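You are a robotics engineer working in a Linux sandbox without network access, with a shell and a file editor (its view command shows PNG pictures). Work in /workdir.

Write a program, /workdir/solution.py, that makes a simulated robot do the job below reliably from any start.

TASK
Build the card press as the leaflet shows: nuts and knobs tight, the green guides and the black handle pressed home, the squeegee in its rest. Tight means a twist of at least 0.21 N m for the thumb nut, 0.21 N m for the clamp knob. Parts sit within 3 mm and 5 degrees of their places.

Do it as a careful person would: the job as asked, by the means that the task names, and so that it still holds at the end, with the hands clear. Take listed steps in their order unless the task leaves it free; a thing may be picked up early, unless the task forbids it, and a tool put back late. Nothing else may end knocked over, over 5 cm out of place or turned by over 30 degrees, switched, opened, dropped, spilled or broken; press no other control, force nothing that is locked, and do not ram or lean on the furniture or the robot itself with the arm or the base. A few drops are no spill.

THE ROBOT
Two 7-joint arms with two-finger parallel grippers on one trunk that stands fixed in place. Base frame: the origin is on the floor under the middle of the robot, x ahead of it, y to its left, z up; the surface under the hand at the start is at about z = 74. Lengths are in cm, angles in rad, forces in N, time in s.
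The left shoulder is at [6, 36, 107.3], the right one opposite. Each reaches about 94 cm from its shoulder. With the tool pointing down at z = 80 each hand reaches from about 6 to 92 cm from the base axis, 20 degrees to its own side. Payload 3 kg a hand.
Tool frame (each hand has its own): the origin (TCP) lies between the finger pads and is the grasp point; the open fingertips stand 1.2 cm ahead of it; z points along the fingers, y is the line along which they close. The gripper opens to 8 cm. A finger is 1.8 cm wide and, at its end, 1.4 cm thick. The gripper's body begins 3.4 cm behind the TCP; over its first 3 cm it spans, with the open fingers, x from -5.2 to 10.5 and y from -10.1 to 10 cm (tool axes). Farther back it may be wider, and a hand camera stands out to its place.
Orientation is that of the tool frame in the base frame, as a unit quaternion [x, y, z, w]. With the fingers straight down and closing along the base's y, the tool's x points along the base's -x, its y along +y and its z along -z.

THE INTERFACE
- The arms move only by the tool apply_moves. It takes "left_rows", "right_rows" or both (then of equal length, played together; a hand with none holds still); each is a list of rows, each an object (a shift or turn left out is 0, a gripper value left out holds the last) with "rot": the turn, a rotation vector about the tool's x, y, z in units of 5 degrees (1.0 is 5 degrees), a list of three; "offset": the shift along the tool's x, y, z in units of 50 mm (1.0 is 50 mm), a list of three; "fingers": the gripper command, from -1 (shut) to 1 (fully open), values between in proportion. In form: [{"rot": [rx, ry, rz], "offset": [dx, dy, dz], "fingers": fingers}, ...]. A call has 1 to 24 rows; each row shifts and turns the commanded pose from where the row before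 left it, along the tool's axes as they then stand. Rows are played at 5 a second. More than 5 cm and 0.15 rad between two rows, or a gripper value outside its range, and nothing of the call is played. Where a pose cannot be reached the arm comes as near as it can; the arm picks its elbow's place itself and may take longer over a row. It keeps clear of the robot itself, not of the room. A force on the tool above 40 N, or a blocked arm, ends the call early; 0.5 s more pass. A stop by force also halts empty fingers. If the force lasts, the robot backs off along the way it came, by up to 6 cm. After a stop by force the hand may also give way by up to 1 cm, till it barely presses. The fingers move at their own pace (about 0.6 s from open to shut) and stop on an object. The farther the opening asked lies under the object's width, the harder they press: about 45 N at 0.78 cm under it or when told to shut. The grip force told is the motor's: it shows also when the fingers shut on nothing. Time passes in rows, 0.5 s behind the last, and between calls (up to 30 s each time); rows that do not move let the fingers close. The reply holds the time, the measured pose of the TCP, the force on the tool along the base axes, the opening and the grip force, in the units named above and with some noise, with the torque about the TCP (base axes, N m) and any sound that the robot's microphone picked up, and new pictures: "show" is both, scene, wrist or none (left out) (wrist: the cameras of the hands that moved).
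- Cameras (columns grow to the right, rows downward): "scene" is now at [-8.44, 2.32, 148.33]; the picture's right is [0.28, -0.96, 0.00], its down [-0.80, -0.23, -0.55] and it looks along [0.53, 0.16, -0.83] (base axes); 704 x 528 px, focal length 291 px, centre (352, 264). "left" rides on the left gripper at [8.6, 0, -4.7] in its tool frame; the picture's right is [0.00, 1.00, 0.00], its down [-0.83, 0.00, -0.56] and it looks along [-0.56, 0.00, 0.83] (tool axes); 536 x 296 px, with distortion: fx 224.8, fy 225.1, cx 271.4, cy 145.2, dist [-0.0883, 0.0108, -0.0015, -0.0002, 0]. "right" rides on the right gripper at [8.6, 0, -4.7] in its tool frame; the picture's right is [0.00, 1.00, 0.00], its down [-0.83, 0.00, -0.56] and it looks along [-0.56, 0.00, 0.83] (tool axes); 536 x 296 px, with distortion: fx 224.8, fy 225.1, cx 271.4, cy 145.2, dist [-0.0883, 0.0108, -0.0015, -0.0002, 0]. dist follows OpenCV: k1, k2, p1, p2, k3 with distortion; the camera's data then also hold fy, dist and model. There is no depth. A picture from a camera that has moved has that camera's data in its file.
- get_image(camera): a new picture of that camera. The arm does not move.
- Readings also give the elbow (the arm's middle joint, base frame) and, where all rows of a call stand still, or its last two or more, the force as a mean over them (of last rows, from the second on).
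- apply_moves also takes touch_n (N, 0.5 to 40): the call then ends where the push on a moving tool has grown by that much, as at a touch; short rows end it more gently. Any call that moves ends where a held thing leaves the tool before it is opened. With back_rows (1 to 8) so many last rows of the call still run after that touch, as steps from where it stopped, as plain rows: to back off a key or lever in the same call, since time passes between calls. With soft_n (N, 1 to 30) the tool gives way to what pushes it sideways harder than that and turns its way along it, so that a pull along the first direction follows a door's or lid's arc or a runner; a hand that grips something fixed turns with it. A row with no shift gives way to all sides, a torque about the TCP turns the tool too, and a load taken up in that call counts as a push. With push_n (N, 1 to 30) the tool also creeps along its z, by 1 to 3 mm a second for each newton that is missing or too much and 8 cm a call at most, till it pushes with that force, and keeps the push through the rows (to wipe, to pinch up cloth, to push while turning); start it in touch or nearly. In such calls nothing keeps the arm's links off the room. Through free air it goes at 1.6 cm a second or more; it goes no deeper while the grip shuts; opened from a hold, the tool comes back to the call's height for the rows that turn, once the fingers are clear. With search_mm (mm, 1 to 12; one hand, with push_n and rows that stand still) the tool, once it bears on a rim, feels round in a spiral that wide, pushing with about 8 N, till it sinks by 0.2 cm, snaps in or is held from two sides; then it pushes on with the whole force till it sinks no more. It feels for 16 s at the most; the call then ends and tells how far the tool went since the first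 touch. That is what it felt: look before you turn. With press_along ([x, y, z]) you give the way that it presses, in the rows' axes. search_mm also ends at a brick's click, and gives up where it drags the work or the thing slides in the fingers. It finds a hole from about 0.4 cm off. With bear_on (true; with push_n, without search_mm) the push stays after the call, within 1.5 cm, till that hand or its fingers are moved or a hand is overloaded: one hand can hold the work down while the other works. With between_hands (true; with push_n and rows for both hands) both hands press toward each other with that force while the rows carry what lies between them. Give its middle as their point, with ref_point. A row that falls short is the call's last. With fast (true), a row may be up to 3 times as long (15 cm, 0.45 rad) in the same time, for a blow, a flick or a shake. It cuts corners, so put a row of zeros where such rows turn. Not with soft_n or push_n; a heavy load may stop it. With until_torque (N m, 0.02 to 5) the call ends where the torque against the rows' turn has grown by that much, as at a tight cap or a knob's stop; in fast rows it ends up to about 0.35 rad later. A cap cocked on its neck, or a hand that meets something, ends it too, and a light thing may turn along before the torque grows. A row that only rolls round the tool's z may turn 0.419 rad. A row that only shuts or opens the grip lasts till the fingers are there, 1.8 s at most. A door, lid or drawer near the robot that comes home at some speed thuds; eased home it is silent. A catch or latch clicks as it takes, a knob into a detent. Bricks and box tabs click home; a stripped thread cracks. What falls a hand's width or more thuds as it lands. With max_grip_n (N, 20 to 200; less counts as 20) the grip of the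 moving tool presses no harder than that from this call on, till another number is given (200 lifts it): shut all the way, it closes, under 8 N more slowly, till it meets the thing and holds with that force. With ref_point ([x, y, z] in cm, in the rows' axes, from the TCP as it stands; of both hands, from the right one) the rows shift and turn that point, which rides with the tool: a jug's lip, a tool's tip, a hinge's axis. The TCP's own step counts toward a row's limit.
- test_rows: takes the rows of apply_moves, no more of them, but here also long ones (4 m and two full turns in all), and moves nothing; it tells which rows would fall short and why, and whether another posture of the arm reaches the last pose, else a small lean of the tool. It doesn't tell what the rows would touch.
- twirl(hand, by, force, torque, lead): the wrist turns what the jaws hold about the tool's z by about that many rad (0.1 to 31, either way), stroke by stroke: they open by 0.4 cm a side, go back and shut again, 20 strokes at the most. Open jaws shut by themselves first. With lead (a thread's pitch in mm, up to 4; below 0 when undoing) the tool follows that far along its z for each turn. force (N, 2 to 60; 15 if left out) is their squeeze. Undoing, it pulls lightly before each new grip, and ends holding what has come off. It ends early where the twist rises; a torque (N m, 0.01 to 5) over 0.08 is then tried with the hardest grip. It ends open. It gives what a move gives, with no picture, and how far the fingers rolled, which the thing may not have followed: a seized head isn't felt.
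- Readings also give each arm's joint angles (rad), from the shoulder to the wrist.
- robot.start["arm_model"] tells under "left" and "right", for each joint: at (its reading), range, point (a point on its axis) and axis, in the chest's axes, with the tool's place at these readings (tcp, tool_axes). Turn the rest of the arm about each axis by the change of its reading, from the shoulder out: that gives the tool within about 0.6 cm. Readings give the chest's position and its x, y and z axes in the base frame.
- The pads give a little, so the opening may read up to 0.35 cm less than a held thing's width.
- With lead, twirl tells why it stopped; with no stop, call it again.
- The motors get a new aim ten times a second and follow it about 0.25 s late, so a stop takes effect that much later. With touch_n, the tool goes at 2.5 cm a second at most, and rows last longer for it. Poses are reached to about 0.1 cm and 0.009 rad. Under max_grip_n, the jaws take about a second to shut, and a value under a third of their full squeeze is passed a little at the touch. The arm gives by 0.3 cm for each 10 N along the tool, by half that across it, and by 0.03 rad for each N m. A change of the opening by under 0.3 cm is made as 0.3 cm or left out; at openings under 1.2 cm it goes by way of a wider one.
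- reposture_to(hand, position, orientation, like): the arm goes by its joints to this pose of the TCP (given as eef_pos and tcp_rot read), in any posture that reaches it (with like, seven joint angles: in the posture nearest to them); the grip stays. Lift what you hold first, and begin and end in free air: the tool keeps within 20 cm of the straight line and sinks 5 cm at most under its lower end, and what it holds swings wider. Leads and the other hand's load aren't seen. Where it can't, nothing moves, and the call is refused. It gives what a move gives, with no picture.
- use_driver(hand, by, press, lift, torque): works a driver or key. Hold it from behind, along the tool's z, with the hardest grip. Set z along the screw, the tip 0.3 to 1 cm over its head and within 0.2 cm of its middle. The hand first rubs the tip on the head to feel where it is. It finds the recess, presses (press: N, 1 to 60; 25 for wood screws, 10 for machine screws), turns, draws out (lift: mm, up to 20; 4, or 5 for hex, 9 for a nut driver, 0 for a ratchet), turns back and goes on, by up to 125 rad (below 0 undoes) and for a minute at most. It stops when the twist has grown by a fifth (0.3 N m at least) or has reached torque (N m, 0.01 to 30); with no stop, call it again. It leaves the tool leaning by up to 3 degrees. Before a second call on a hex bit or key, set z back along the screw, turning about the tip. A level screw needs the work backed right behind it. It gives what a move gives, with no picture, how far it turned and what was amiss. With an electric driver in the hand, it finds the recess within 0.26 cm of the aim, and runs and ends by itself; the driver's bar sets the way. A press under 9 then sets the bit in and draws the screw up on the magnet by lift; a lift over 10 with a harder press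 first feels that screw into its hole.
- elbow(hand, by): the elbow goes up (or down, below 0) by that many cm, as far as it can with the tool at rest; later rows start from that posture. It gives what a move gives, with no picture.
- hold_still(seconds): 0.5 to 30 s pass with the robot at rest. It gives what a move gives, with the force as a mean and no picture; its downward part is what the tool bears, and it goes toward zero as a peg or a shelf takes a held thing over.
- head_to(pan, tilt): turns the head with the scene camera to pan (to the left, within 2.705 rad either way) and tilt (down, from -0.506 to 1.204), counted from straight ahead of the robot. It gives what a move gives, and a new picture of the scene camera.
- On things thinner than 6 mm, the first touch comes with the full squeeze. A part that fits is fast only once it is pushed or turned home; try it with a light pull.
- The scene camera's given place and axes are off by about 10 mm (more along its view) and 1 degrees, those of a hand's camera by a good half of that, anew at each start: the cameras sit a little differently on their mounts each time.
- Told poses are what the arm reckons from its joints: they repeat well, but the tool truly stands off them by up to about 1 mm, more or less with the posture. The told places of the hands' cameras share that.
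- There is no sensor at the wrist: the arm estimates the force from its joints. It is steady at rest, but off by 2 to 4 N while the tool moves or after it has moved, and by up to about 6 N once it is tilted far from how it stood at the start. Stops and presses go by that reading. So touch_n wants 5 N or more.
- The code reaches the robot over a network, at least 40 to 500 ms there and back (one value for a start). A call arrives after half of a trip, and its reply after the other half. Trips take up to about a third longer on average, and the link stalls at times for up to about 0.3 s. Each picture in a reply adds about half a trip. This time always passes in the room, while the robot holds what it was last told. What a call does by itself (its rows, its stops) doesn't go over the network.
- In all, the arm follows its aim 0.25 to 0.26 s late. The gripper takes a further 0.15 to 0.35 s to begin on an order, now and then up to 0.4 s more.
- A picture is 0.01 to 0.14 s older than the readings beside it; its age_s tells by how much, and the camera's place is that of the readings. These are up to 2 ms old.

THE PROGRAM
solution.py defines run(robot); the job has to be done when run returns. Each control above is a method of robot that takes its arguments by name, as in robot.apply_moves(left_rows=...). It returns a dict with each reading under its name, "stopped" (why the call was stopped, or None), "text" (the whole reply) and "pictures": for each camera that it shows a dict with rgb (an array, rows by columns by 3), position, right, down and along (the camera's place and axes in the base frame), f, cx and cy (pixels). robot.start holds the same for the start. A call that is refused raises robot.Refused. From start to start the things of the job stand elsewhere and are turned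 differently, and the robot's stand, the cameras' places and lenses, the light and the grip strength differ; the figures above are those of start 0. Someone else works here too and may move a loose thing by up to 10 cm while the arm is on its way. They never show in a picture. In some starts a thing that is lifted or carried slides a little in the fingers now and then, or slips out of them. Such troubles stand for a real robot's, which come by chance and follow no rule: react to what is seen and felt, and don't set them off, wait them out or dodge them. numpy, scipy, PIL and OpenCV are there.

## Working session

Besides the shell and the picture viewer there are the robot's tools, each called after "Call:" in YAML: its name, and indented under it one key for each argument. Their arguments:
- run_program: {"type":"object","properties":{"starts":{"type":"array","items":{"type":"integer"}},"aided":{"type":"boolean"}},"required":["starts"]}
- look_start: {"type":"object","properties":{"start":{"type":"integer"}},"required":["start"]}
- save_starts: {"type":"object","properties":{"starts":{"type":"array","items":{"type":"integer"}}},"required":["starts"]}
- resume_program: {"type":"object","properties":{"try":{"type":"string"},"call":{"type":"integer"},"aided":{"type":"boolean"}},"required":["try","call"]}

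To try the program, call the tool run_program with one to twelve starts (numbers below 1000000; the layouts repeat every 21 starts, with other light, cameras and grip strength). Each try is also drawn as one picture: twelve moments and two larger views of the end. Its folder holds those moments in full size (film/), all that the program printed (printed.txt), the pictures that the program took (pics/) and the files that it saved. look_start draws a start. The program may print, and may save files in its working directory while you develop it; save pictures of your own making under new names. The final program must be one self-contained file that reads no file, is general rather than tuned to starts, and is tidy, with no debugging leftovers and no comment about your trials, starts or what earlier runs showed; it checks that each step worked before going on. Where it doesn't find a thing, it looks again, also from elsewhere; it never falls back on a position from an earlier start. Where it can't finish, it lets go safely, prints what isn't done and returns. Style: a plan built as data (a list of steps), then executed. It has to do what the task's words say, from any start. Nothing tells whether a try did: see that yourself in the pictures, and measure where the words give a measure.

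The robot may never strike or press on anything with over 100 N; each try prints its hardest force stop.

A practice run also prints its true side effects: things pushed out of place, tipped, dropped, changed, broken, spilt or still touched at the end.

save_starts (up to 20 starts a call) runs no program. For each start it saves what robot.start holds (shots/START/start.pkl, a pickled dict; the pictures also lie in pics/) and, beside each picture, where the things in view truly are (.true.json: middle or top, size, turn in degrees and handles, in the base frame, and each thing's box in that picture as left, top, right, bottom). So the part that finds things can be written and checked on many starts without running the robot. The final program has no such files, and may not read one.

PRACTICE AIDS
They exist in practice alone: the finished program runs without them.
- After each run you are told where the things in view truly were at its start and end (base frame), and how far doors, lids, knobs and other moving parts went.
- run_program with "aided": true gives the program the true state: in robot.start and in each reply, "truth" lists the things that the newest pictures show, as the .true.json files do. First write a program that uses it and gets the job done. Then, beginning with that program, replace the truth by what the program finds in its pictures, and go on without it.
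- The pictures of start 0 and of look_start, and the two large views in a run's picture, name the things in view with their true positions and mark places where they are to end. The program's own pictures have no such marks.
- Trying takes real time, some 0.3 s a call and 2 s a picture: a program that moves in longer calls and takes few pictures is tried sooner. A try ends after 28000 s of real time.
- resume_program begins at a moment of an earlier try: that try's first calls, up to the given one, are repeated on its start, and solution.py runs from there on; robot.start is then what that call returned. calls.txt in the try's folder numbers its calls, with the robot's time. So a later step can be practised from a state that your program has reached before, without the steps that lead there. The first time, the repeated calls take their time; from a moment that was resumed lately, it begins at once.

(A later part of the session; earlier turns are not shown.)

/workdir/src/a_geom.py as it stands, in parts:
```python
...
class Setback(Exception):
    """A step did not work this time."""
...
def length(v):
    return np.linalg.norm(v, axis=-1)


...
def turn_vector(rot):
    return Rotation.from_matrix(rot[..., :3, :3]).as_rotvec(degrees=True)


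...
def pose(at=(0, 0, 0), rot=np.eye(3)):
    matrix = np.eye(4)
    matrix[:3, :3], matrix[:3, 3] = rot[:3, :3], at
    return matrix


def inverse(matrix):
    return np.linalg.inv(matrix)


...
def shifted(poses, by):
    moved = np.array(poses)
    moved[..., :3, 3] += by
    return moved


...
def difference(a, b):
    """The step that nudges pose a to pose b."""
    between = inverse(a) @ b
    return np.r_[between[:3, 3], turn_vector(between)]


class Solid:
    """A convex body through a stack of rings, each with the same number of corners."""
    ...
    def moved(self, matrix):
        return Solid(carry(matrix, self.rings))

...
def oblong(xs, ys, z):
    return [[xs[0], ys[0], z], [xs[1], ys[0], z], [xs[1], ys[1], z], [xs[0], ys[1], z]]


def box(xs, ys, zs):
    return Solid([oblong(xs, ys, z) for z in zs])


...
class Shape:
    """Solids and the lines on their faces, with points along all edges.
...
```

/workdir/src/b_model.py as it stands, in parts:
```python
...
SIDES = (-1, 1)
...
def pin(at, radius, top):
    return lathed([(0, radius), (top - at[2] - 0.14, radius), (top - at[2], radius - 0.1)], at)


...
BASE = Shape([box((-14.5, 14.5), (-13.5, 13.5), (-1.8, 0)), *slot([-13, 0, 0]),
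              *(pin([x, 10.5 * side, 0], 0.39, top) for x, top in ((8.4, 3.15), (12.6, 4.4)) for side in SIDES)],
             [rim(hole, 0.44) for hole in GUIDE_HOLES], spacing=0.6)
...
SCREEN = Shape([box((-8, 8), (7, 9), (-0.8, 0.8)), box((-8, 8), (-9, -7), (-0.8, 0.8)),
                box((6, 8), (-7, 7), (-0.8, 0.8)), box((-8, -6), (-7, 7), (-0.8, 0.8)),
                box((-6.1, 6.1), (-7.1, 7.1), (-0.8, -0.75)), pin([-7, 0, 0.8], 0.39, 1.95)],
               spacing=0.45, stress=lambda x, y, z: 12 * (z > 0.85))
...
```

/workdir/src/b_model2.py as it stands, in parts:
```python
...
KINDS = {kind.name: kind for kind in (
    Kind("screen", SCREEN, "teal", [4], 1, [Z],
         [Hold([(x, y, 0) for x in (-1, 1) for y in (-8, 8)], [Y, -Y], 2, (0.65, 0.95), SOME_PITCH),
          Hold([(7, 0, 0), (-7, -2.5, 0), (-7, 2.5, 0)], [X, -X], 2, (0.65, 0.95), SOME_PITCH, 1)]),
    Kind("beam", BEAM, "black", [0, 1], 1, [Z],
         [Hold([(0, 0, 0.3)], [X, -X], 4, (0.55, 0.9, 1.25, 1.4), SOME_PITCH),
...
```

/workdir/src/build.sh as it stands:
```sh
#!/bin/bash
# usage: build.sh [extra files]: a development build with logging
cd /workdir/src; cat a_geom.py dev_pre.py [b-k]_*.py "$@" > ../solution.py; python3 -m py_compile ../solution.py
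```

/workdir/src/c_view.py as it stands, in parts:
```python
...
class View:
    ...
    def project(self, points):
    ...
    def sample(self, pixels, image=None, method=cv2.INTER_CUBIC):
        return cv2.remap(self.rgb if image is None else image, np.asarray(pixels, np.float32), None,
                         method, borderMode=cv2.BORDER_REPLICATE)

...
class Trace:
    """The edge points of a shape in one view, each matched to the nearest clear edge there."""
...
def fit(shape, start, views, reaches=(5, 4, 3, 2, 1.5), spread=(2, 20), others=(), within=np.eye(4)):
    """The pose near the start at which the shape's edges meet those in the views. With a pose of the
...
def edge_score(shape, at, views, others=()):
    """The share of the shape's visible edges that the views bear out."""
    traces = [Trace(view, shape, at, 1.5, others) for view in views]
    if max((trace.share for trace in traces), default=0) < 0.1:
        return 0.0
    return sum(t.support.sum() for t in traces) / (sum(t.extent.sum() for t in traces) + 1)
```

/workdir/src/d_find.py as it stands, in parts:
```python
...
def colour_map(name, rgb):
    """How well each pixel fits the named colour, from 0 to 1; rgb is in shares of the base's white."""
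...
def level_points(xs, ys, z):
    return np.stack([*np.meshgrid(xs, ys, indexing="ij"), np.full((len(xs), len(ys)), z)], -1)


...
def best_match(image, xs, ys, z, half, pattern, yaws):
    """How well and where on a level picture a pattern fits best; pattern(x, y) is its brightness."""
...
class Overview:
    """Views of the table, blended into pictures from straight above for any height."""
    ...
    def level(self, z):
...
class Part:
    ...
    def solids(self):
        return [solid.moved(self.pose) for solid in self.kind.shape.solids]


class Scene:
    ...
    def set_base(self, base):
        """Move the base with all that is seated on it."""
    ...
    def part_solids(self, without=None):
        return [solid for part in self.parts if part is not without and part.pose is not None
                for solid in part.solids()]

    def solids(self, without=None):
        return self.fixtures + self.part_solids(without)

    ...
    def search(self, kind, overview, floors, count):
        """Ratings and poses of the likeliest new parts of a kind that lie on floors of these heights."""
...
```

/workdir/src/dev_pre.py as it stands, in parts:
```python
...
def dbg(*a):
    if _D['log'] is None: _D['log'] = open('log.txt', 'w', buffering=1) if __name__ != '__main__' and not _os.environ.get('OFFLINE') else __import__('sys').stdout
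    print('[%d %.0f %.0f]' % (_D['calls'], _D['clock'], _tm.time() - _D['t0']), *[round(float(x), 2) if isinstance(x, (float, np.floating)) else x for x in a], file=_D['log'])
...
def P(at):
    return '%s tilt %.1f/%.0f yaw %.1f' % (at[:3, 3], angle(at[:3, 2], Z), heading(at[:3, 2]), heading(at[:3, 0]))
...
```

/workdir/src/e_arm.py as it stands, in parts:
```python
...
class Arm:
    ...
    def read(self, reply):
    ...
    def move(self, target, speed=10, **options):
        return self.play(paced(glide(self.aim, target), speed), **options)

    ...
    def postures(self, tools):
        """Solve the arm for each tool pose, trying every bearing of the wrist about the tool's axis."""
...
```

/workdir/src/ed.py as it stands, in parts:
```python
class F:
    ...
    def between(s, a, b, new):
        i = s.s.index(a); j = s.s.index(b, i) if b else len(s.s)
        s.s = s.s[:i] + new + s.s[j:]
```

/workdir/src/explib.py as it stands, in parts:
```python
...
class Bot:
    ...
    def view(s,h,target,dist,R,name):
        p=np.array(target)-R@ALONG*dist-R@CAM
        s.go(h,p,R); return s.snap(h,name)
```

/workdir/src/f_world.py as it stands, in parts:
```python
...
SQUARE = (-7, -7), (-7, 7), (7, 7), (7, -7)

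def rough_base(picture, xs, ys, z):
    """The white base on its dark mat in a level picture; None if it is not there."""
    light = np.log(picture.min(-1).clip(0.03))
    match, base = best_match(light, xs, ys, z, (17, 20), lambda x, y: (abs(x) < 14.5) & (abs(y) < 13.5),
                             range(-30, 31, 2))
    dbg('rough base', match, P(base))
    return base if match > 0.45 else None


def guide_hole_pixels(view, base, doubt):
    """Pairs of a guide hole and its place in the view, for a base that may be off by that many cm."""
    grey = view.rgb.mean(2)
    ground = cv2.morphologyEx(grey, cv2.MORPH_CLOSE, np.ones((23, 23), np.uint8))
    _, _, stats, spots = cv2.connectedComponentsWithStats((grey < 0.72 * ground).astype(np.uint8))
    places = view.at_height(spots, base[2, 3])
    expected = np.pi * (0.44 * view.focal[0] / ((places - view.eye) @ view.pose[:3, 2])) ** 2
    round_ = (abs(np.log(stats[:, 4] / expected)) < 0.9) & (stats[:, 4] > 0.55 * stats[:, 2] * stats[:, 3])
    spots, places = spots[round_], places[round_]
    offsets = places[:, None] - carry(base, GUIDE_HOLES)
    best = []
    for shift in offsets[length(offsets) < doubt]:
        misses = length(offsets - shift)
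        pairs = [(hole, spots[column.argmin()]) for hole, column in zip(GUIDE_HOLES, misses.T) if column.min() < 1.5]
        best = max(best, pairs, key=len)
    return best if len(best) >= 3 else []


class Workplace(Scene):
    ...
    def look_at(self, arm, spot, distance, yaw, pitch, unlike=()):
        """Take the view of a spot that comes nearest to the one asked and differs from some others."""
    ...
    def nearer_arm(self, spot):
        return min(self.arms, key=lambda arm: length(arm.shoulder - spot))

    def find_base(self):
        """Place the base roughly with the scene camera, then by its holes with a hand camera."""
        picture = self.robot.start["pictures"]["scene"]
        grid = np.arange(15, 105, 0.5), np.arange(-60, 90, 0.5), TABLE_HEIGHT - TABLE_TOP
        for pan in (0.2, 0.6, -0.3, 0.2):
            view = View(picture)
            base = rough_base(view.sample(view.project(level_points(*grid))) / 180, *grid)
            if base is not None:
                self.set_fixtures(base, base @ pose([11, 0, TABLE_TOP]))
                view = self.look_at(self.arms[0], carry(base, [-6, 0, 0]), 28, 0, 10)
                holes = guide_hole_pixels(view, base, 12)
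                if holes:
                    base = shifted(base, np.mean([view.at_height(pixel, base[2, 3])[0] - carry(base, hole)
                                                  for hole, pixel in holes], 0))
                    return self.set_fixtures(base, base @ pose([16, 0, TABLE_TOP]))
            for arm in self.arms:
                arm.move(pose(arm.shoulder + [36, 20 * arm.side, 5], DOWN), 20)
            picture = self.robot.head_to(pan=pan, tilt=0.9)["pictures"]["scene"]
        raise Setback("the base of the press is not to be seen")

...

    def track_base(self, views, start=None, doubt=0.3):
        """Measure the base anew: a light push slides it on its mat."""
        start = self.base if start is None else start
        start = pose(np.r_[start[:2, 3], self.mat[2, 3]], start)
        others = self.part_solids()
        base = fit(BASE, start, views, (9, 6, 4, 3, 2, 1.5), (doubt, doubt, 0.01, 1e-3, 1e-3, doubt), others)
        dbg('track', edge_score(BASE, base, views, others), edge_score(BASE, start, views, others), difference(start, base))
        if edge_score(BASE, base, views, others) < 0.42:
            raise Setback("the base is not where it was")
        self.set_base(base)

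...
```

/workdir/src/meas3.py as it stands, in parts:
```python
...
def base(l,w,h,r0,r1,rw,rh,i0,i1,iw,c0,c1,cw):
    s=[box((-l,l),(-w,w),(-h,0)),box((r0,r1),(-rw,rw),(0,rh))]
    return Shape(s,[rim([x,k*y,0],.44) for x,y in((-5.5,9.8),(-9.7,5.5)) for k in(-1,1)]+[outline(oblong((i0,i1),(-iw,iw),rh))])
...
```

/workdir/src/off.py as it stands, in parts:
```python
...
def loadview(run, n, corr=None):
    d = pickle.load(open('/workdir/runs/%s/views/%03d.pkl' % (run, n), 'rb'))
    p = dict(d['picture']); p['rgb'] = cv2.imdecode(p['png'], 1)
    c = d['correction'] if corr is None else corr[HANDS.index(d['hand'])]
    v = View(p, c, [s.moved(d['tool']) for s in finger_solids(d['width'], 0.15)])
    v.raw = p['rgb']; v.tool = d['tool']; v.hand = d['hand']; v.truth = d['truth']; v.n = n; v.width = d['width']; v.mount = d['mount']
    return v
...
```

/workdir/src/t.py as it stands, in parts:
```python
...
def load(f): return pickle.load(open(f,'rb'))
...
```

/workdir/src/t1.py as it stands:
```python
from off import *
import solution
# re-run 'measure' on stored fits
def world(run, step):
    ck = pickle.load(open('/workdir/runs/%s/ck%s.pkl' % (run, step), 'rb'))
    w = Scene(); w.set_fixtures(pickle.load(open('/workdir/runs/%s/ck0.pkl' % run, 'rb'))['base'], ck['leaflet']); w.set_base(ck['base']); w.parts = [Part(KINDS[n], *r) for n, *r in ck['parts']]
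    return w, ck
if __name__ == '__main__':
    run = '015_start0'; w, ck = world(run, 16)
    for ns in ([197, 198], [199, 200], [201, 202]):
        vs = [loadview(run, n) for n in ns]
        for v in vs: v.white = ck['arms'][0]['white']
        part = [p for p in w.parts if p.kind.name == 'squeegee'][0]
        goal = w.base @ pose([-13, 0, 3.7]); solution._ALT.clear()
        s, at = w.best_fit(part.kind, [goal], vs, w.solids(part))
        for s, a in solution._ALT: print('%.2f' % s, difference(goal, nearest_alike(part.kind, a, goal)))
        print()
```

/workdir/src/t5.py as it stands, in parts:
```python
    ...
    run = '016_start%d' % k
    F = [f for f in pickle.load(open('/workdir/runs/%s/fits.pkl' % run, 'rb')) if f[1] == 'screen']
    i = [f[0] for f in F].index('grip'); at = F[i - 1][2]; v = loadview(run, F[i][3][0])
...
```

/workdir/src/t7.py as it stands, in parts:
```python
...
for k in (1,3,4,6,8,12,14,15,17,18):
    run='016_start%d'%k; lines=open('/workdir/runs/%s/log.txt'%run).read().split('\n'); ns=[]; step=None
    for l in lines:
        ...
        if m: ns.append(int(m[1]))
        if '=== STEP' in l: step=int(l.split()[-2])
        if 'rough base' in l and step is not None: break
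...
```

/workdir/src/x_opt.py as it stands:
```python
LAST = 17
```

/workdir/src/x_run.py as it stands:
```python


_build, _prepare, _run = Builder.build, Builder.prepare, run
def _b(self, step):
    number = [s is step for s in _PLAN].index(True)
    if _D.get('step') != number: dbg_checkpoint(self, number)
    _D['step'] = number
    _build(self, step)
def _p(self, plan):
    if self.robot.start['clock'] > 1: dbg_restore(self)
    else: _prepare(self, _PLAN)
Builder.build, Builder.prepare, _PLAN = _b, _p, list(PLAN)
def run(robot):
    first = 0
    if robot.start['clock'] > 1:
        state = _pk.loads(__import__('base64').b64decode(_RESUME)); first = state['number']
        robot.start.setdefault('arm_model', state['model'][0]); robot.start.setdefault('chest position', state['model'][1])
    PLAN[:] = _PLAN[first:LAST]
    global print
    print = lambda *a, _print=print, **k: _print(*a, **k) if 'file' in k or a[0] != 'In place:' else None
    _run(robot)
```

View /workdir/v/a.png

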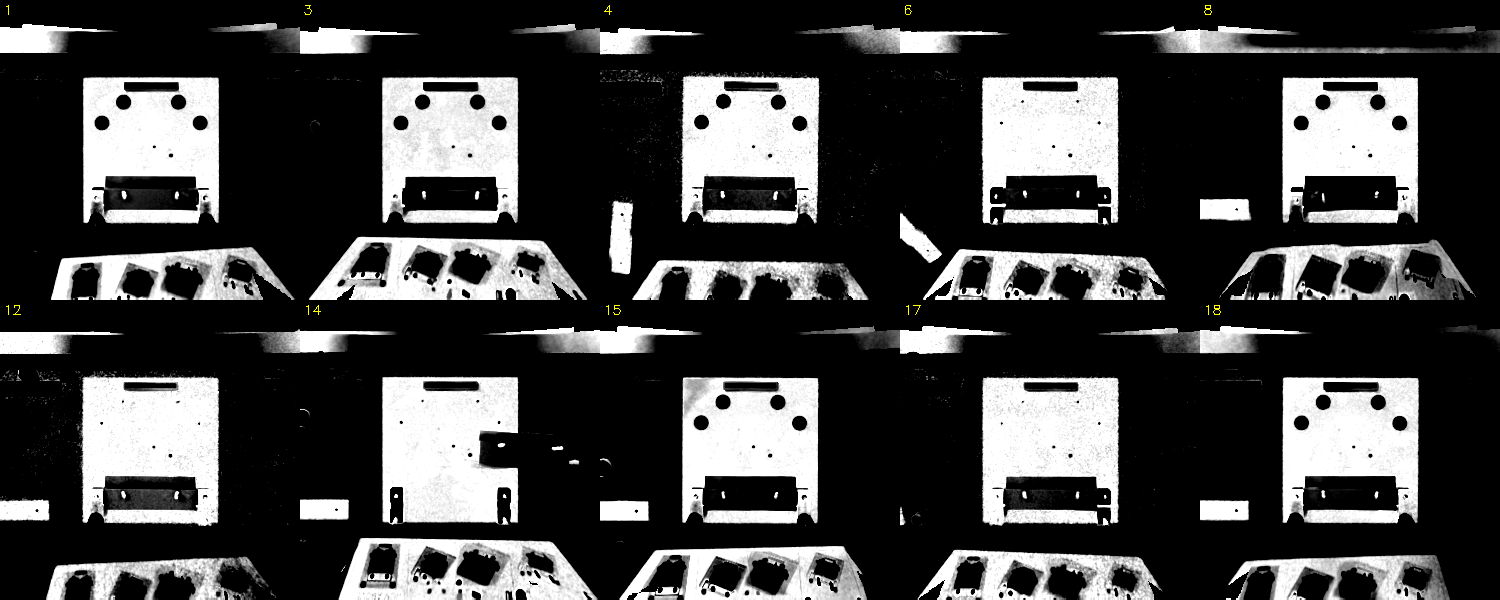

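```bash
cd /workdir/src && export OMP_NUM_THREADS=1 OPENBLAS_NUM_THREADS=1 && cat > /tmp/e.py <<'E'
from ed import F
with F('f_world.py') as r:
    r.between('def rough_base(', 'def guide_hole_pixels', '''def rough_base(light, xs, ys, z):
    """How well and where the white base shows in a level picture of lightness."""
    return best_match(light, xs, ys, z, (17, 19), lambda x, y: (abs(x) < 14.5) & (abs(y) < 13.5), range(-30, 31, 2))


''')
    r('''            base = rough_base(view.sample(view.project(level_points(*grid))) / 180, *grid)
            if base is not None:
''', '''            match, base = rough_base(np.log(view.sample(view.project(level_points(*grid))).min(-1).clip(5)), *grid)
            dbg('rough base', match, P(base))
            if match > 0.45:
''')
    s = open('f_world.py').read()
s = open('f_world.py').read()
s = s[:s.index('    def track_base')] + '''    def track_base(self, views, guess=None):
        """Measure the base anew if enough of it shows: a light push slides it on its mat."""
        others, fits = self.part_solids(), []
        if max(Trace(view, BASE, self.base, 1.5, others).share for view in views) < 0.12:
            return
        far = (self.base, 0.3) if guess is None else (guess, 1)
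        for start, doubt, reaches in ((self.base, 0.3, (3, 2, 1.5)), (*far, (9, 6, 4, 3, 2, 1.5))):
            start = pose(np.r_[start[:2, 3], self.mat[2, 3]], start)
            fits.append(fit(BASE, start, views, reaches, (doubt, doubt, 0.01, 1e-3, 1e-3, doubt), others))
        scores = [edge_score(BASE, base, views, others) for base in fits]
        dbg('track', np.array(scores), difference(self.base, fits[scores[1] > scores[0] + 0.05]))
        if max(scores) < 0.5:
            raise Setback("the base is not where it was")
        self.set_base(fits[1] if scores[1] > scores[0] + 0.05 else fits[0])

    def relocate_base(self):
        """Find the base again from above, however far it has slid."""
        middle = self.base[:3, 3]
        views = [self.look_at(self.nearer_arm(middle), middle + [x, y, 0], 28, 0, 20) for x, y in SQUARE]
        overview = Overview(views, middle - 30, middle + 30)
        pale = colour_map("pale", overview.level(middle[2]))
        self.track_base(views, rough_base(pale, overview.xs, overview.ys, middle[2])[1])
'''
s = s.replace("fits[scores[1] > scores[0] + 0.05]))", "fits[int(scores[1] > scores[0] + 0.05)]))")
open('f_world.py', 'w').write(s)
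E
cat ed.py; python3 - < /tmp/e.py; ./build.sh x_run.py x_opt.py; grep -n "def rough_base" -A5 f_world.py
cat > t8.py <<'E'
from t1 import *
import re, solution
# all track events again
for k in (1,2,3,4,5,8,15):
    run='016_start%d'%k; lines=open('/workdir/runs/%s/log.txt'%run).read().split('\n'); ns=[]; step=None; out=[]
    fits=pickle.load(open('/workdir/runs/%s/fits.pkl'%run,'rb')); prev=''
    for l in lines:
        m=re.search(r' v(\d+) ',l)
        if m: ns.append(int(m[1]))
        if '=== STEP' in l: step=int(l.split()[-2]); w,ck=world(run,step)
        if 'SETBACK' in l: break
        if '] track' in l and '] grip' in prev:
            v=loadview(run,ns[-1]); f=[f for f in fits if f[0]=='grip' and f[3]==[ns[-1]]][0]
            v.hand_solids+=[s.moved(f[2]) for s in KINDS[f[1]].shape.solids]
            others=[s for p in w.parts if p.seated for s in p.solids()]
            sh=Trace(v,BASE,w.base,1.5,others).share
            fs=[fit(BASE,w.base,[v],r,(.3,.3,.01,1e-3,1e-3,.3),others) for r in ((3,2,1.5),(9,6,4,3,2,1.5))]
            sc=[edge_score(BASE,b,[v],others) for b in fs]
            d=length(difference(*fs)[:2])
            out.append('%d:%.2f/%.2f'%(step,sh,max(sc))+('(%.2f %.2f d%.2f)'%(*sc,d) if d>0.03 else ''))
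        prev=l
    print(k,' '.join(out).replace('0.','.'))
E
python3 t8.py
```

```text
class F:
    def __init__(s, n): s.n = '/workdir/src/' + n; s.s = open(s.n).read()
    def __enter__(s): return s
    def __exit__(s, t, *a):
        if t is None: open(s.n, 'w').write(s.s)
    def __call__(s, a, b):
        assert s.s.count(a) == 1, (s.s.count(a), a)
        s.s = s.s.replace(a, b)
    def between(s, a, b, new):
        i = s.s.index(a); j = s.s.index(b, i) if b else len(s.s)
        s.s = s.s[:i] + new + s.s[j:]
9:def rough_base(light, xs, ys, z):
10-    """How well and where the white base shows in a level picture of lightness."""
11-    return best_match(light, xs, ys, z, (17, 19), lambda x, y: (abs(x) < 14.5) & (abs(y) < 13.5), range(-30, 31, 2))
12-
13-
14-def guide_hole_pixels(view, base, doubt):
1 0:.20/.86 1:.20/.84 2:.19/.86 3:.18/.83 4:.21/.86 5:.26/.83 6:.37/.87(.83 .87 d.04) 7:.26/.86 8:.38/.75 9:.23/.70(.50 .70 d.17) 10:.27/.78(.78 .73 d.46)
2 0:.51/.74 1:.48/.86 2:.27/.82 3:.45/.67 4:.32/.81 5:.20/.82 6:.63/.77 7:.19/.85 8:.31/.87 9:.55/.78 10:.58/.73 11:.12/.87 12:.29/.84 13:.17/.73 14:.16/.92 15:.33/.79
3 0:.22/.87 1:.40/.84 2:.21/.85 3:.18/.85 4:.18/.84 5:.20/.78 6:.27/.80 7:.12/.89 8:.35/.78 9:.53/.76 10:.28/.89 11:.09/.00
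4 0:.23/.79 1:.21/.85 2:.22/.86 3:.18/.83 4:.19/.82 5:.20/.84 6:.20/.82 7:.47/.92(.47 .92 d.25) 8:.30/.77 9:.33/.80 10:.12/.88 11:.11/.91
5 0:.25/.85 1:.20/.86 2:.20/.92 3:.33/.79 4:.52/.87 5:.24/.79 6:.20/.82 7:.15/.84 8:.20/.51 9:.32/.71 10:.29/.85 11:.10/.92(.90 .92 d.09) 12:.19/.84 13:.19/.92 14:.18/.70(.70 .38 d.32) 15:.48/.81 16:.17/.80
8 0:.41/.91 1:.21/.79 2:.22/.78 3:.37/.90 4:.69/.81 5:.43/.82 6:.16/.83 7:.16/.88 8:.65/.74 9:.34/.86 10:.43/.78 11:.09/.00
15 0:.44/.87 1:.20/.85 2:.20/.91 3:.18/.84 4:.43/.88 5:.22/.82 6:.19/.83 7:.26/.85 8:.28/.84 9:.55/.80 10:.43/.91 11:.10/.00
```

```bash
cd /workdir/src && export OMP_NUM_THREADS=1 OPENBLAS_NUM_THREADS=1 && cat > t9.py <<'E'
from t1 import *
def rail(at, along, half, b, w=1.0, h=0.8):
    ring=[(sx*(w-b*c), sz*(h-b*(1-c))) for sx,sz,cs in ((1,1,(0,1)),(-1,1,(1,0)),(-1,-1,(0,1)),(1,-1,(1,0))) for c in cs]
    across=np.cross(along,Z)
    return Solid([[np.array(at)+along*e*half+across*u+Z*v for u,v in ring] for e in SIDES])
def screen(b,w=1.0,h=0.8):
    return Shape([rail([7*s,0,0],Y,8+w-b*0.4,b,w,h) for s in SIDES]+[rail([0,8*s,0],X,6.1,b,w,h) for s in SIDES]+[box((-6.1, 6.1), (-7.1, 7.1), (-0.8, -0.75)), pin([-7, 0, 0.8], 0.39, 1.95)],spacing=0.45, stress=lambda x, y, z: 12 * (z > 0.85))
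cases=[]
for run in sorted(glob.glob('/workdir/runs/01[56]_*')):
    run=run.split('/')[-1]
    try: fits=pickle.load(open('/workdir/runs/%s/fits.pkl'%run,'rb'))
    except Exception: continue
    fs=[f for f in fits if f[1]=='screen']; seen=set()
    for a,b in zip(fs,fs[1:]):
        if a[0]=='measure' and b[0]=='grip':
            v=loadview(run,b[3][0]); u=loadview(run,a[3][-1]); g=inverse(v.tool)@b[2]
            key=tuple(np.sign(g[:2,3]))
            if key in seen: continue
            seen.add(key)
            cases.append((run,[loadview(run,n) for n in a[3]],a[2],v,g))
for name,S in [('old',SCREEN)]+[(str(p),screen(*p)) for p in ((0.1,),(0.2,),(0.3,))]:
    print(name)
    for run,vs,at,v,g in cases:
        at2=fit(S,at,vs,(3,2,1.5),(2,2,2,.01,.01,20))
        exp=shifted(at2,Z*(v.tool[2,3]-(at[2,3]+0.65)))
        f=fit(S,v.tool,[v],(5,4,3,2,1.5),(0.1,0.1,0.01,.7,.7,.7),within=inverse(v.tool)@exp)
        d=inverse(v.tool)@f; e=inverse(v.tool)@exp
        print('  ',run,'%.2f'%edge_score(S,at2,vs),at2[2,3].round(2),e[:3,3],'%.2f'%edge_score(S,f,[v]),(d-e)[:3,3],turn_vector(d@inverse(e)).round(1))
E
python3 t9.py
```

```text
old
   015_start0 0.75 75.66 [-0.99 -8.04  0.66] 0.79 [-0.18  0.04 -0.03] [ 0.1 -0.7 -0. ]
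   016_start14 0.76 75.6 [ 0.94 -7.95  0.64] 0.77 [-0.01 -0.04  0.01] [-0.1 -0.3  0.1]
   016_start14 0.71 75.62 [1.01 8.   0.65] 0.68 [-0.01  0.01 -0.01] [-0.1 -0.2 -0.1]
   016_start15 0.80 75.74 [1.02 7.98 0.67] 0.82 [ 0.01  0.06 -0.02] [-0.2 -0.1 -0. ]
   016_start18 0.71 75.65 [-0.98 -8.    0.66] 0.81 [-0.04  0.01 -0.04] [ 0.2 -0.7 -0.1]
   016_start18 0.71 75.66 [-0.98  8.03  0.62] 0.77 [-0.11 -0.04  0.06] [ 0.6 -1.   0.2]
   016_start18 0.72 75.66 [0.99 8.01 0.64] 0.85 [-0.05 -0.    0.07] [ 0.4 -0.4  0.2]
   016_start2 0.72 75.64 [-0.98  8.03  0.64] 0.79 [-0.1   0.01 -0.02] [ 0.  -1.3  0. ]
   016_start3 0.69 75.62 [0.94 7.98 0.61] 0.87 [0.03 0.01 0.02] [ 0.1 -0.2  0.1]
   016_start4 0.60 75.67 [-0.95 -7.97  0.64] 0.75 [-0.27  0.02  0.08] [-0.8 -1.5 -0.5]
   016_start4 0.61 75.7 [1.06 7.98 0.64] 0.83 [-0.01  0.02  0.1 ] [ 0.6 -0.7 -0.1]
   016_start5 0.75 75.62 [-0.97 -8.01  0.68] 0.69 [-0.1   0.02 -0.01] [-0.1 -1.2 -0.3]
   016_start8 0.69 75.64 [-0.99 -8.02  0.61] 0.61 [-0.09  0.04  0.03] [-0.3 -0.6  0. ]
(0.1,)
   015_start0 0.76 75.72 [-1.   -8.03  0.59] 0.87 [-0.05  0.02 -0.04] [0.4 0.7 0.1]
   016_start14 0.74 75.66 [ 0.94 -7.95  0.58] 0.75 [-0.01 -0.04  0.  ] [-0.  -0.   0.1]
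   016_start14 0.69 75.67 [1.01 7.99 0.6 ] 0.79 [ 0.    0.01 -0.03] [-0.2  0.1 -0.1]
   016_start15 0.78 75.81 [1.02 7.97 0.61] 0.84 [-0.    0.06  0.01] [ 0.  0. -0.]
   016_start18 0.74 75.71 [-0.98 -7.99  0.6 ] 0.85 [-0.    0.   -0.04] [0.3 0.1 0. ]
   016_start18 0.75 75.74 [-0.99  8.04  0.55] 0.81 [-0.06 -0.03  0.01] [ 0.1 -0.5 -0.1]
   016_start18 0.73 75.74 [0.98 8.01 0.56] 0.86 [-0.03  0.    0.01] [-0.  -0.3  0. ]
   016_start2 0.72 75.72 [-0.97  8.03  0.56] 0.83 [ 0.02  0.01 -0.02] [-0.2 -0.  -0.1]
   016_start3 0.69 75.69 [0.93 7.98 0.53] 0.87 [ 0.04  0.02 -0.02] [-0.2 -0.1 -0. ]
   016_start4 0.61 75.77 [-0.97 -7.99  0.54] 0.89 [-0.1   0.    0.02] [-0.2 -0.6 -0. ]
   016_start4 0.63 75.76 [1.07 8.   0.58] 0.83 [0.01 0.01 0.02] [ 0.1 -0.4 -0. ]
   016_start5 0.79 75.67 [-0.97 -8.01  0.62] 0.77 [-0.    0.02 -0.02] [ 0.1 -0.1 -0.1]
   016_start8 0.72 75.72 [-0.99 -8.02  0.53] 0.71 [-0.06  0.05  0.03] [-0.2 -0.2 -0. ]
(0.2,)
   015_start0 0.71 75.74 [-0.99 -8.03  0.57] 0.62 [-0.05  0.05 -0.04] [ 0.3 -0.1  0.1]
   016_start14 0.67 75.69 [ 0.94 -7.95  0.55] 0.64 [-0.02 -0.05 -0.02] [ 0.1  0.3 -0. ]
   016_start14 0.65 75.71 [1.01 7.99 0.56] 0.60 [-0.    0.   -0.04] [-0.2  0.4 -0. ]
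   016_start15 0.72 75.83 [1.02 7.98 0.58] 0.63 [-0.12  0.06  0.11] [ 0.7 -1.   0.5]
   016_start18 0.69 75.73 [-0.98 -7.99  0.58] 0.66 [ 0.01  0.01 -0.06] [ 0.5  0.6 -0.1]
   016_start18 0.71 75.76 [-0.99  8.04  0.53] 0.66 [-0.04 -0.04  0.01] [0.1 0.2 0.1]
   016_start18 0.67 75.75 [0.97 8.01 0.54] 0.76 [-0.03 -0.    0.01] [ 0.1 -0.   0.2]
   016_start2 0.61 75.74 [-0.97  8.03  0.54] 0.61 [ 0.05  0.02 -0.01] [-0.  -0.3 -0.1]
   016_start3 0.61 75.71 [0.93 7.98 0.52] 0.64 [ 0.03  0.01 -0.02] [-0.1  0.4  0.1]
   016_start4 0.57 75.72 [-0.98 -7.98  0.59] 0.62 [ 0.01 -0.01 -0.04] [0.4 0.8 0. ]
   016_start4 0.60 75.78 [1.06 8.   0.56] 0.79 [0.01 0.01 0.01] [0.2 0.2 0.1]
   016_start5 0.71 75.71 [-0.97 -8.01  0.58] 0.71 [ 0.1   0.   -0.09] [0.7 1.  0.1]
   016_start8 0.67 75.75 [-0.99 -8.02  0.51] 0.60 [-0.05  0.06  0.01] [-0.   0.3 -0.2]
(0.3,)
   015_start0 0.61 75.74 [-0.97 -8.03  0.58] 0.57 [-0.03  0.08 -0.04] [ 0.3 -0.2  0.1]
   016_start14 0.59 75.72 [ 0.94 -7.96  0.53] 0.52 [-0.01 -0.03 -0.04] [ 0.1  0.8 -0.1]
   016_start14 0.56 75.73 [1.   7.98 0.54] 0.51 [ 0.01 -0.   -0.08] [-0.4  0.9 -0. ]
   016_start15 0.62 75.86 [1.01 7.99 0.55] 0.69 [-0.01  0.08 -0.04] [-0.2  0.5 -0. ]
   016_start18 0.58 75.76 [-0.98 -7.98  0.56] 0.57 [ 0.04  0.01 -0.02] [ 0.2  0.3 -0. ]
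   016_start18 0.61 75.77 [-0.99  8.04  0.51] 0.54 [-0.03 -0.05  0.01] [0.1 0.5 0.2]
   016_start18 0.57 75.78 [0.97 8.02 0.52] 0.67 [-0.03 -0.01  0.  ] [0.1 0.4 0.1]
   016_start2 0.50 75.81 [-0.98  8.03  0.47] 0.54 [0.12 0.01 0.03] [ 0.2 -0.2 -0.1]
   016_start3 0.54 75.77 [0.93 7.98 0.46] 0.59 [0.03 0.01 0.  ] [0.1 0.8 0.1]
   016_start4 0.50 75.73 [-0.96 -7.99  0.58] 0.52 [0.01 0.03 0.01] [-0.1  0.3 -0. ]
   016_start4 0.51 75.79 [1.07 8.   0.54] 0.68 [ 0.02  0.01 -0.02] [0.  0.8 0.1]
   016_start5 0.59 75.74 [-0.96 -8.01  0.56] 0.55 [ 0.19  0.   -0.1 ] [0.9 2.2 0.2]
   016_start8 0.57 75.75 [-0.98 -8.02  0.51] 0.52 [0.   0.06 0.02] [-0.1  0.2 -0.1]
```

```bash
cd /workdir/src && export OMP_NUM_THREADS=1 OPENBLAS_NUM_THREADS=1 && cat > /tmp/e.py <<'E'
from ed import F
with F('a_geom.py') as r:
    r('''def circle(radius''', '''def bevelled(xs, ys, zs, bevel=0.11):
    return Solid([oblong((xs[0] + cut, xs[1] - cut), (ys[0] + cut, ys[1] - cut), z)
                  for z, cut in ((zs[0], bevel), (zs[0] + bevel, 0), (zs[1] - bevel, 0), (zs[1], bevel))])


def circle(radius''')
with F('b_model.py') as r:
    r.between('SCREEN = ', '                box((-6.1', '''SCREEN = Shape([*(bevelled((-6.2, 6.2), ys, (-0.8, 0.8)) for ys in ((7, 9), (-9, -7))),
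                *(bevelled(xs, (-9, 9), (-0.8, 0.8)) for xs in ((6, 8), (-8, -6))),
''')
with F('f_world.py') as r:
    r('share for view in views) < 0.12', 'share for view in views) < 0.11')
    r('if max(scores) < 0.5:', 'if max(scores) < 0.45:')
with F('e_arm.py') as r:
    r.between('        """The strain of each tool pose', '        for share in (0, 0.3)', '''        """The strain of each tool pose: more near the other shoulder and near poses that have failed,
        and infinite where the wrist or the forearm has no room."""
        found = self.postures(tools)
        found.strain += (np.maximum(0, 32 - length(found.wrist - self.shoulder * [1, -1, 1])) / 3) ** 2
        for failed in self.shunned:
            away = length((tools - failed)[:, :3, 3])
            found.strain += 3 * (away < 15) + 10 * (away + 2 * length((tools - failed)[:, :3, 0]) < 1)
''')
    r('''did not get there: {self.stopped}")''', '''did not get there: {self.stopped or 'out of reach'}")''')
with F('h_skill.py') as r:
    r('''            dbg('searched', difference(tool @ arm.grip, arm.pose @ arm.grip))
''', '''            dbg('searched', difference(tool @ arm.grip, arm.pose @ arm.grip))
            if step.finish == "lay":
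                arm.move(tool, 1.2, touch_n=9)
''')
E
python3 - < /tmp/e.py; echo "LAST = 17" > x_opt.py; ./build.sh x_run.py x_opt.py; cat p1.py | head -40; timeout 560 python3 p1.py 2>&1 | tail -25 | cut -c1-200
```

```text
from off import *
import solution, time
GOALS = dict(block=[pose([10.5, s * 10.5, .97]) for s in (1, -1)], beam=[pose([9.2, 0, 1.0])], cover=[pose([10.5, s * 10.5, 2.39]) for s in (1, -1)], nut=[pose([12.6, s * 10.5, 3.83]) for s in (1, -1)],
  guide=[pose(h + [0, 0, .2]) for h in GUIDE_HOLES], screen=[pose([-.9, 0, 1.2])], bar=[pose([7.9, 0, 2.44], turn(Z * 90))], knob=[pose([7.9, s * 5.5, 4.08]) for s in (1, -1)], handle=[pose([-7.9, 0, 4])], squeegee=[pose([-13, 0, 3.7])])
class Fake:
    def __init__(s, k): s.start = pickle.load(open('/workdir/shots/%d/start.pkl' % k, 'rb'))
def work(k):
    t0 = time.time(); out = []
    if not VERBOSE: solution.dbg = lambda *a: 0
    base, leaf, found = pickle.load(open('/workdir/v/layout%d.pkl' % k, 'rb'))
    w = Workplace(Fake(k)); w.set_fixtures(base, leaf); w.parts = [Part(KINDS[n], a) for n, a, _ in found]
    for p in w.parts:
        s = w.settled(p.kind, p.pose)
        if angle(s[:3, 2], p.pose[:3, 2]) < 4 and p.kind.name != 'squeegee': p.pose = s
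    for name, goals in GOALS.items():
        for goal in goals:
            kind = KINDS[name]; H = Handling(w, kind, base @ goal, w.heights())
            part = min([p for p in w.parts if p.kind is kind and not p.seated], key=lambda p: H.first_grasp(p.pose, w.heights(p))[0]); txt = ''
            for n in range(5):
                cost, arm, tool, width = H.first_grasp(part.pose, w.heights(part))
                exact = cost < np.inf
                if not exact: cost, arm, tool, width = rough_grasp(w.arms, kind, part.pose, w.heights(part)); txt += '!rough(%.0f w%.1f)' % (cost, width)
                if cost == np.inf: txt += '!!NOGRASP(%s d%.0f)' % (P(inverse(base) @ part.pose), H.direct.min()); break
                if opening(tool, width, w.heights(part)) < width + .5: txt += '~'
                txt += '%s%.0f' % (arm.hand[0].upper(), tilt(tool)); arm.grip = inverse(tool) @ part.pose; arm.width = width; arm.source = part.pose; part.pose = None
                if exact and H.goal_tool(arm) is not None: break
                t = H.resting_place(arm, not exact)
                if t is arm.source: txt += '!!NOREST'; break
                txt += '>%.0f,' % tilt(t @ inverse(arm.grip)); part.pose = w.settled(kind, t)
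            else: txt += '!!LOOP'
            part.pose = base @ goal; part.seated = True; out.append(name[:2] + ':' + txt)
    return '%d (%.0fs) ' % (k, time.time() - t0) + ' '.join(out)
if __name__ == '__main__':
    VERBOSE = len(sys.argv) == 2
    from multiprocessing import Pool
    for o in Pool(2).imap(work, list(map(int, sys.argv[1:])) or list(RUNS)): print(o)
0 (11s) bl:L0 bl:L19 be:L0 co:L0 co:L10 nu:L0 nu:L0 gu:L2>2,L48 gu:L20>44,R48 gu:L14>44,R48 gu:L20>14,R44>22,R48 sc:L0 ba:L0 kn:L0 kn:L0 ha:L0 sq:L0
1 (12s) bl:L0 bl:L0 be:L10 co:L0 co:R0 nu:L0 nu:R0 gu:R26>18,R48 gu:R44>22,R48 gu:~L20>48,R48 gu:~L14>14,L44>22,R48 sc:L0 ba:R0 kn:L19 kn:R30>46,R50>33,L0 ha:R0 sq:L0
2 (10s) bl:L0 bl:L0 be:L0 co:L0 co:R0 nu:L0 nu:L0 gu:R44>22,R48 gu:R44>22,R48 gu:~L20>48,R48 gu:R15>6,L44>22,R48 sc:L0 ba:L0 kn:R0 kn:R0 ha:~L0 sq:L19
3 (11s) bl:L0 bl:L0 be:L0 co:L0 co:R0 nu:L0 nu:L45 gu:L44>22,R48 gu:R34>28,R48 gu:L34>28,R48 gu:!rough(6 w2.7)R0>0,R44>22,R48 sc:L0 ba:R0 kn:R0 kn:R0 ha:L0 sq:L0
4 (12s) bl:L0 bl:L0 be:L0 co:L0 co:R0 nu:L0 nu:L0 gu:L31>22,L48 gu:R44>22,R48 gu:R34>28,R48 gu:R14>44,R48 sc:L0 ba:L5 kn:L0 kn:R0>0,L0 ha:L0 sq:L0
5 (13s) bl:L0 bl:L3 be:L0 co:L0 co:L0 nu:L0 nu:R50>26,L0 gu:R34>32,R48 gu:L28>42,R48 gu:R15>6,L44>22,R48 gu:!rough(6 w2.6)L0>0,R44>22,R48 sc:L0 ba:R0 kn:L0 kn:L23>30,L0 ha:R0 sq:L0
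6 (11s) bl:L0 bl:~L0 be:L0 co:L0 co:L5 nu:L0 nu:L12 gu:L1 gu:R11>2,R48 gu:R44>22,R48 gu:~L20>48,R48 sc:L0 ba:R6 kn:L0 kn:R30>46,L0 ha:R0 sq:L10
7 (11s) bl:L0 bl:R30 be:L0 co:L0 co:R16 nu:L0 nu:L0 gu:L14>18,L48 gu:R34>28,R48 gu:R24>42,R48 gu:L32>48,R48 sc:L0 ba:L0 kn:L0 kn:R0 ha:L0 sq:L2
8 (16s) bl:L0 bl:!rough(15 w4.4)R30>30,L10 be:L0 co:L10 co:L11 nu:L0 nu:R0>0,L0 gu:R44>22,L48 gu:L34>28,L48 gu:L34>28,R48 gu:L44>22,R48 sc:L0 ba:R10>10,L0 kn:R0>0,L0 kn:R0>0,L0 ha:R0>0,L0 sq:L0
9 (11s) bl:L0 bl:R10 be:L0 co:L0 co:R0 nu:L0 nu:R0 gu:R2>2,R48 gu:L16>32,L48 gu:L24>34,R48 gu:R44>22,R48 sc:L0 ba:R0 kn:L0 kn:L0 ha:R0 sq:L10
10 (11s) bl:L0 bl:R0 be:L0 co:L0 co:L0 nu:L0 nu:L50 gu:R2>2,R48 gu:L44>22,R48 gu:L34>28,R48 gu:R20>44,R48 sc:L0 ba:R0 kn:L0 kn:L0 ha:R0 sq:L10
11 (12s) bl:L0 bl:L0 be:L0 co:L0 co:R0 nu:L0 nu:R14 gu:R34>28,R48 gu:L24>34,R48 gu:L28>42,R48 gu:~L20>48,R48 sc:L0 ba:L0 kn:L0 kn:R30>46,R50>33,L0 ha:L0 sq:L1
12 (11s) bl:L0 bl:R15 be:L0 co:L0 co:L0 nu:L0 nu:L0 gu:L13>22,R48 gu:R44>22,R48 gu:L34>32,R48 gu:R14>48,R48 sc:L0 ba:L0 kn:L0 kn:~L0 ha:L0 sq:L30
13 (10s) bl:L0 bl:R15 be:L0 co:L0 co:L0 nu:L0 nu:R0 gu:L44>22,L48 gu:R24>34,R48 gu:L24>34,R48 gu:L20>48,R48 sc:L0 ba:L0 kn:L0 kn:L0 ha:L0 sq:L10
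14 (11s) bl:L0 bl:L0 be:L0 co:L0 co:L0 nu:L0 nu:R13 gu:R17>14,L48 gu:L24>34,L48 gu:~R14>44,R48 gu:~L20>48,R48 sc:L0 ba:L0 kn:L0 kn:L10 ha:~R0 sq:L19
15 (11s) bl:L0 bl:L0 be:L0 co:L12 co:R0 nu:L0 nu:L0 gu:R44>22,L48 gu:R34>28,L48 gu:R34>28,R48 gu:R20>48,R48 sc:L0 ba:L0 kn:L0 kn:L0 ha:R0 sq:L0
16 (11s) bl:L0 bl:R0 be:L0 co:L10 co:R0 nu:L0 nu:R0 gu:L11>2,R48 gu:R44>22,R48 gu:R34>28,R48 gu:R4>4,R44>22,R48 sc:L0 ba:R0 kn:L0 kn:R0 ha:L0 sq:L1
17 (11s) bl:L0 bl:L13 be:L0 co:L0 co:R8 nu:L0 nu:L0 gu:L34>28,R48 gu:R44>22,R48 gu:L32>48,R48 gu:R20>14,R44>22,R48 sc:L0 ba:R0 kn:L0 kn:L25>30,L0 ha:R0 sq:L2
18 (13s) bl:L0 bl:L50>33,L0 be:L0 co:L0 co:R16 nu:L0 nu:L0 gu:R34>28,L48 gu:L34>28,L48 gu:L34>32,R48 gu:R34>32,R48 sc:L0 ba:R0>0,L0 kn:R0>0,L0 kn:R10>10,L0 ha:L0 sq:L1
19 (12s) bl:L0 bl:L0 be:L0 co:L0 co:L9 nu:L0 nu:R11>0,L0 gu:L34>28,L48 gu:L34>28,L48 gu:L28>42,R48 gu:L15>6,R44>22,R48 sc:L0 ba:L6 kn:L9 kn:L10 ha:L0 sq:L1
20 (11s) bl:L0 bl:L0 be:L0 co:L0 co:R4 nu:L0 nu:L0 gu:R34>28,L48 gu:L37>32,L48 gu:L14>44,L48 gu:L28>4,L44>22,L48 sc:L0 ba:L10 kn:L0 kn:R25>20,L0 ha:L0 sq:L1
```

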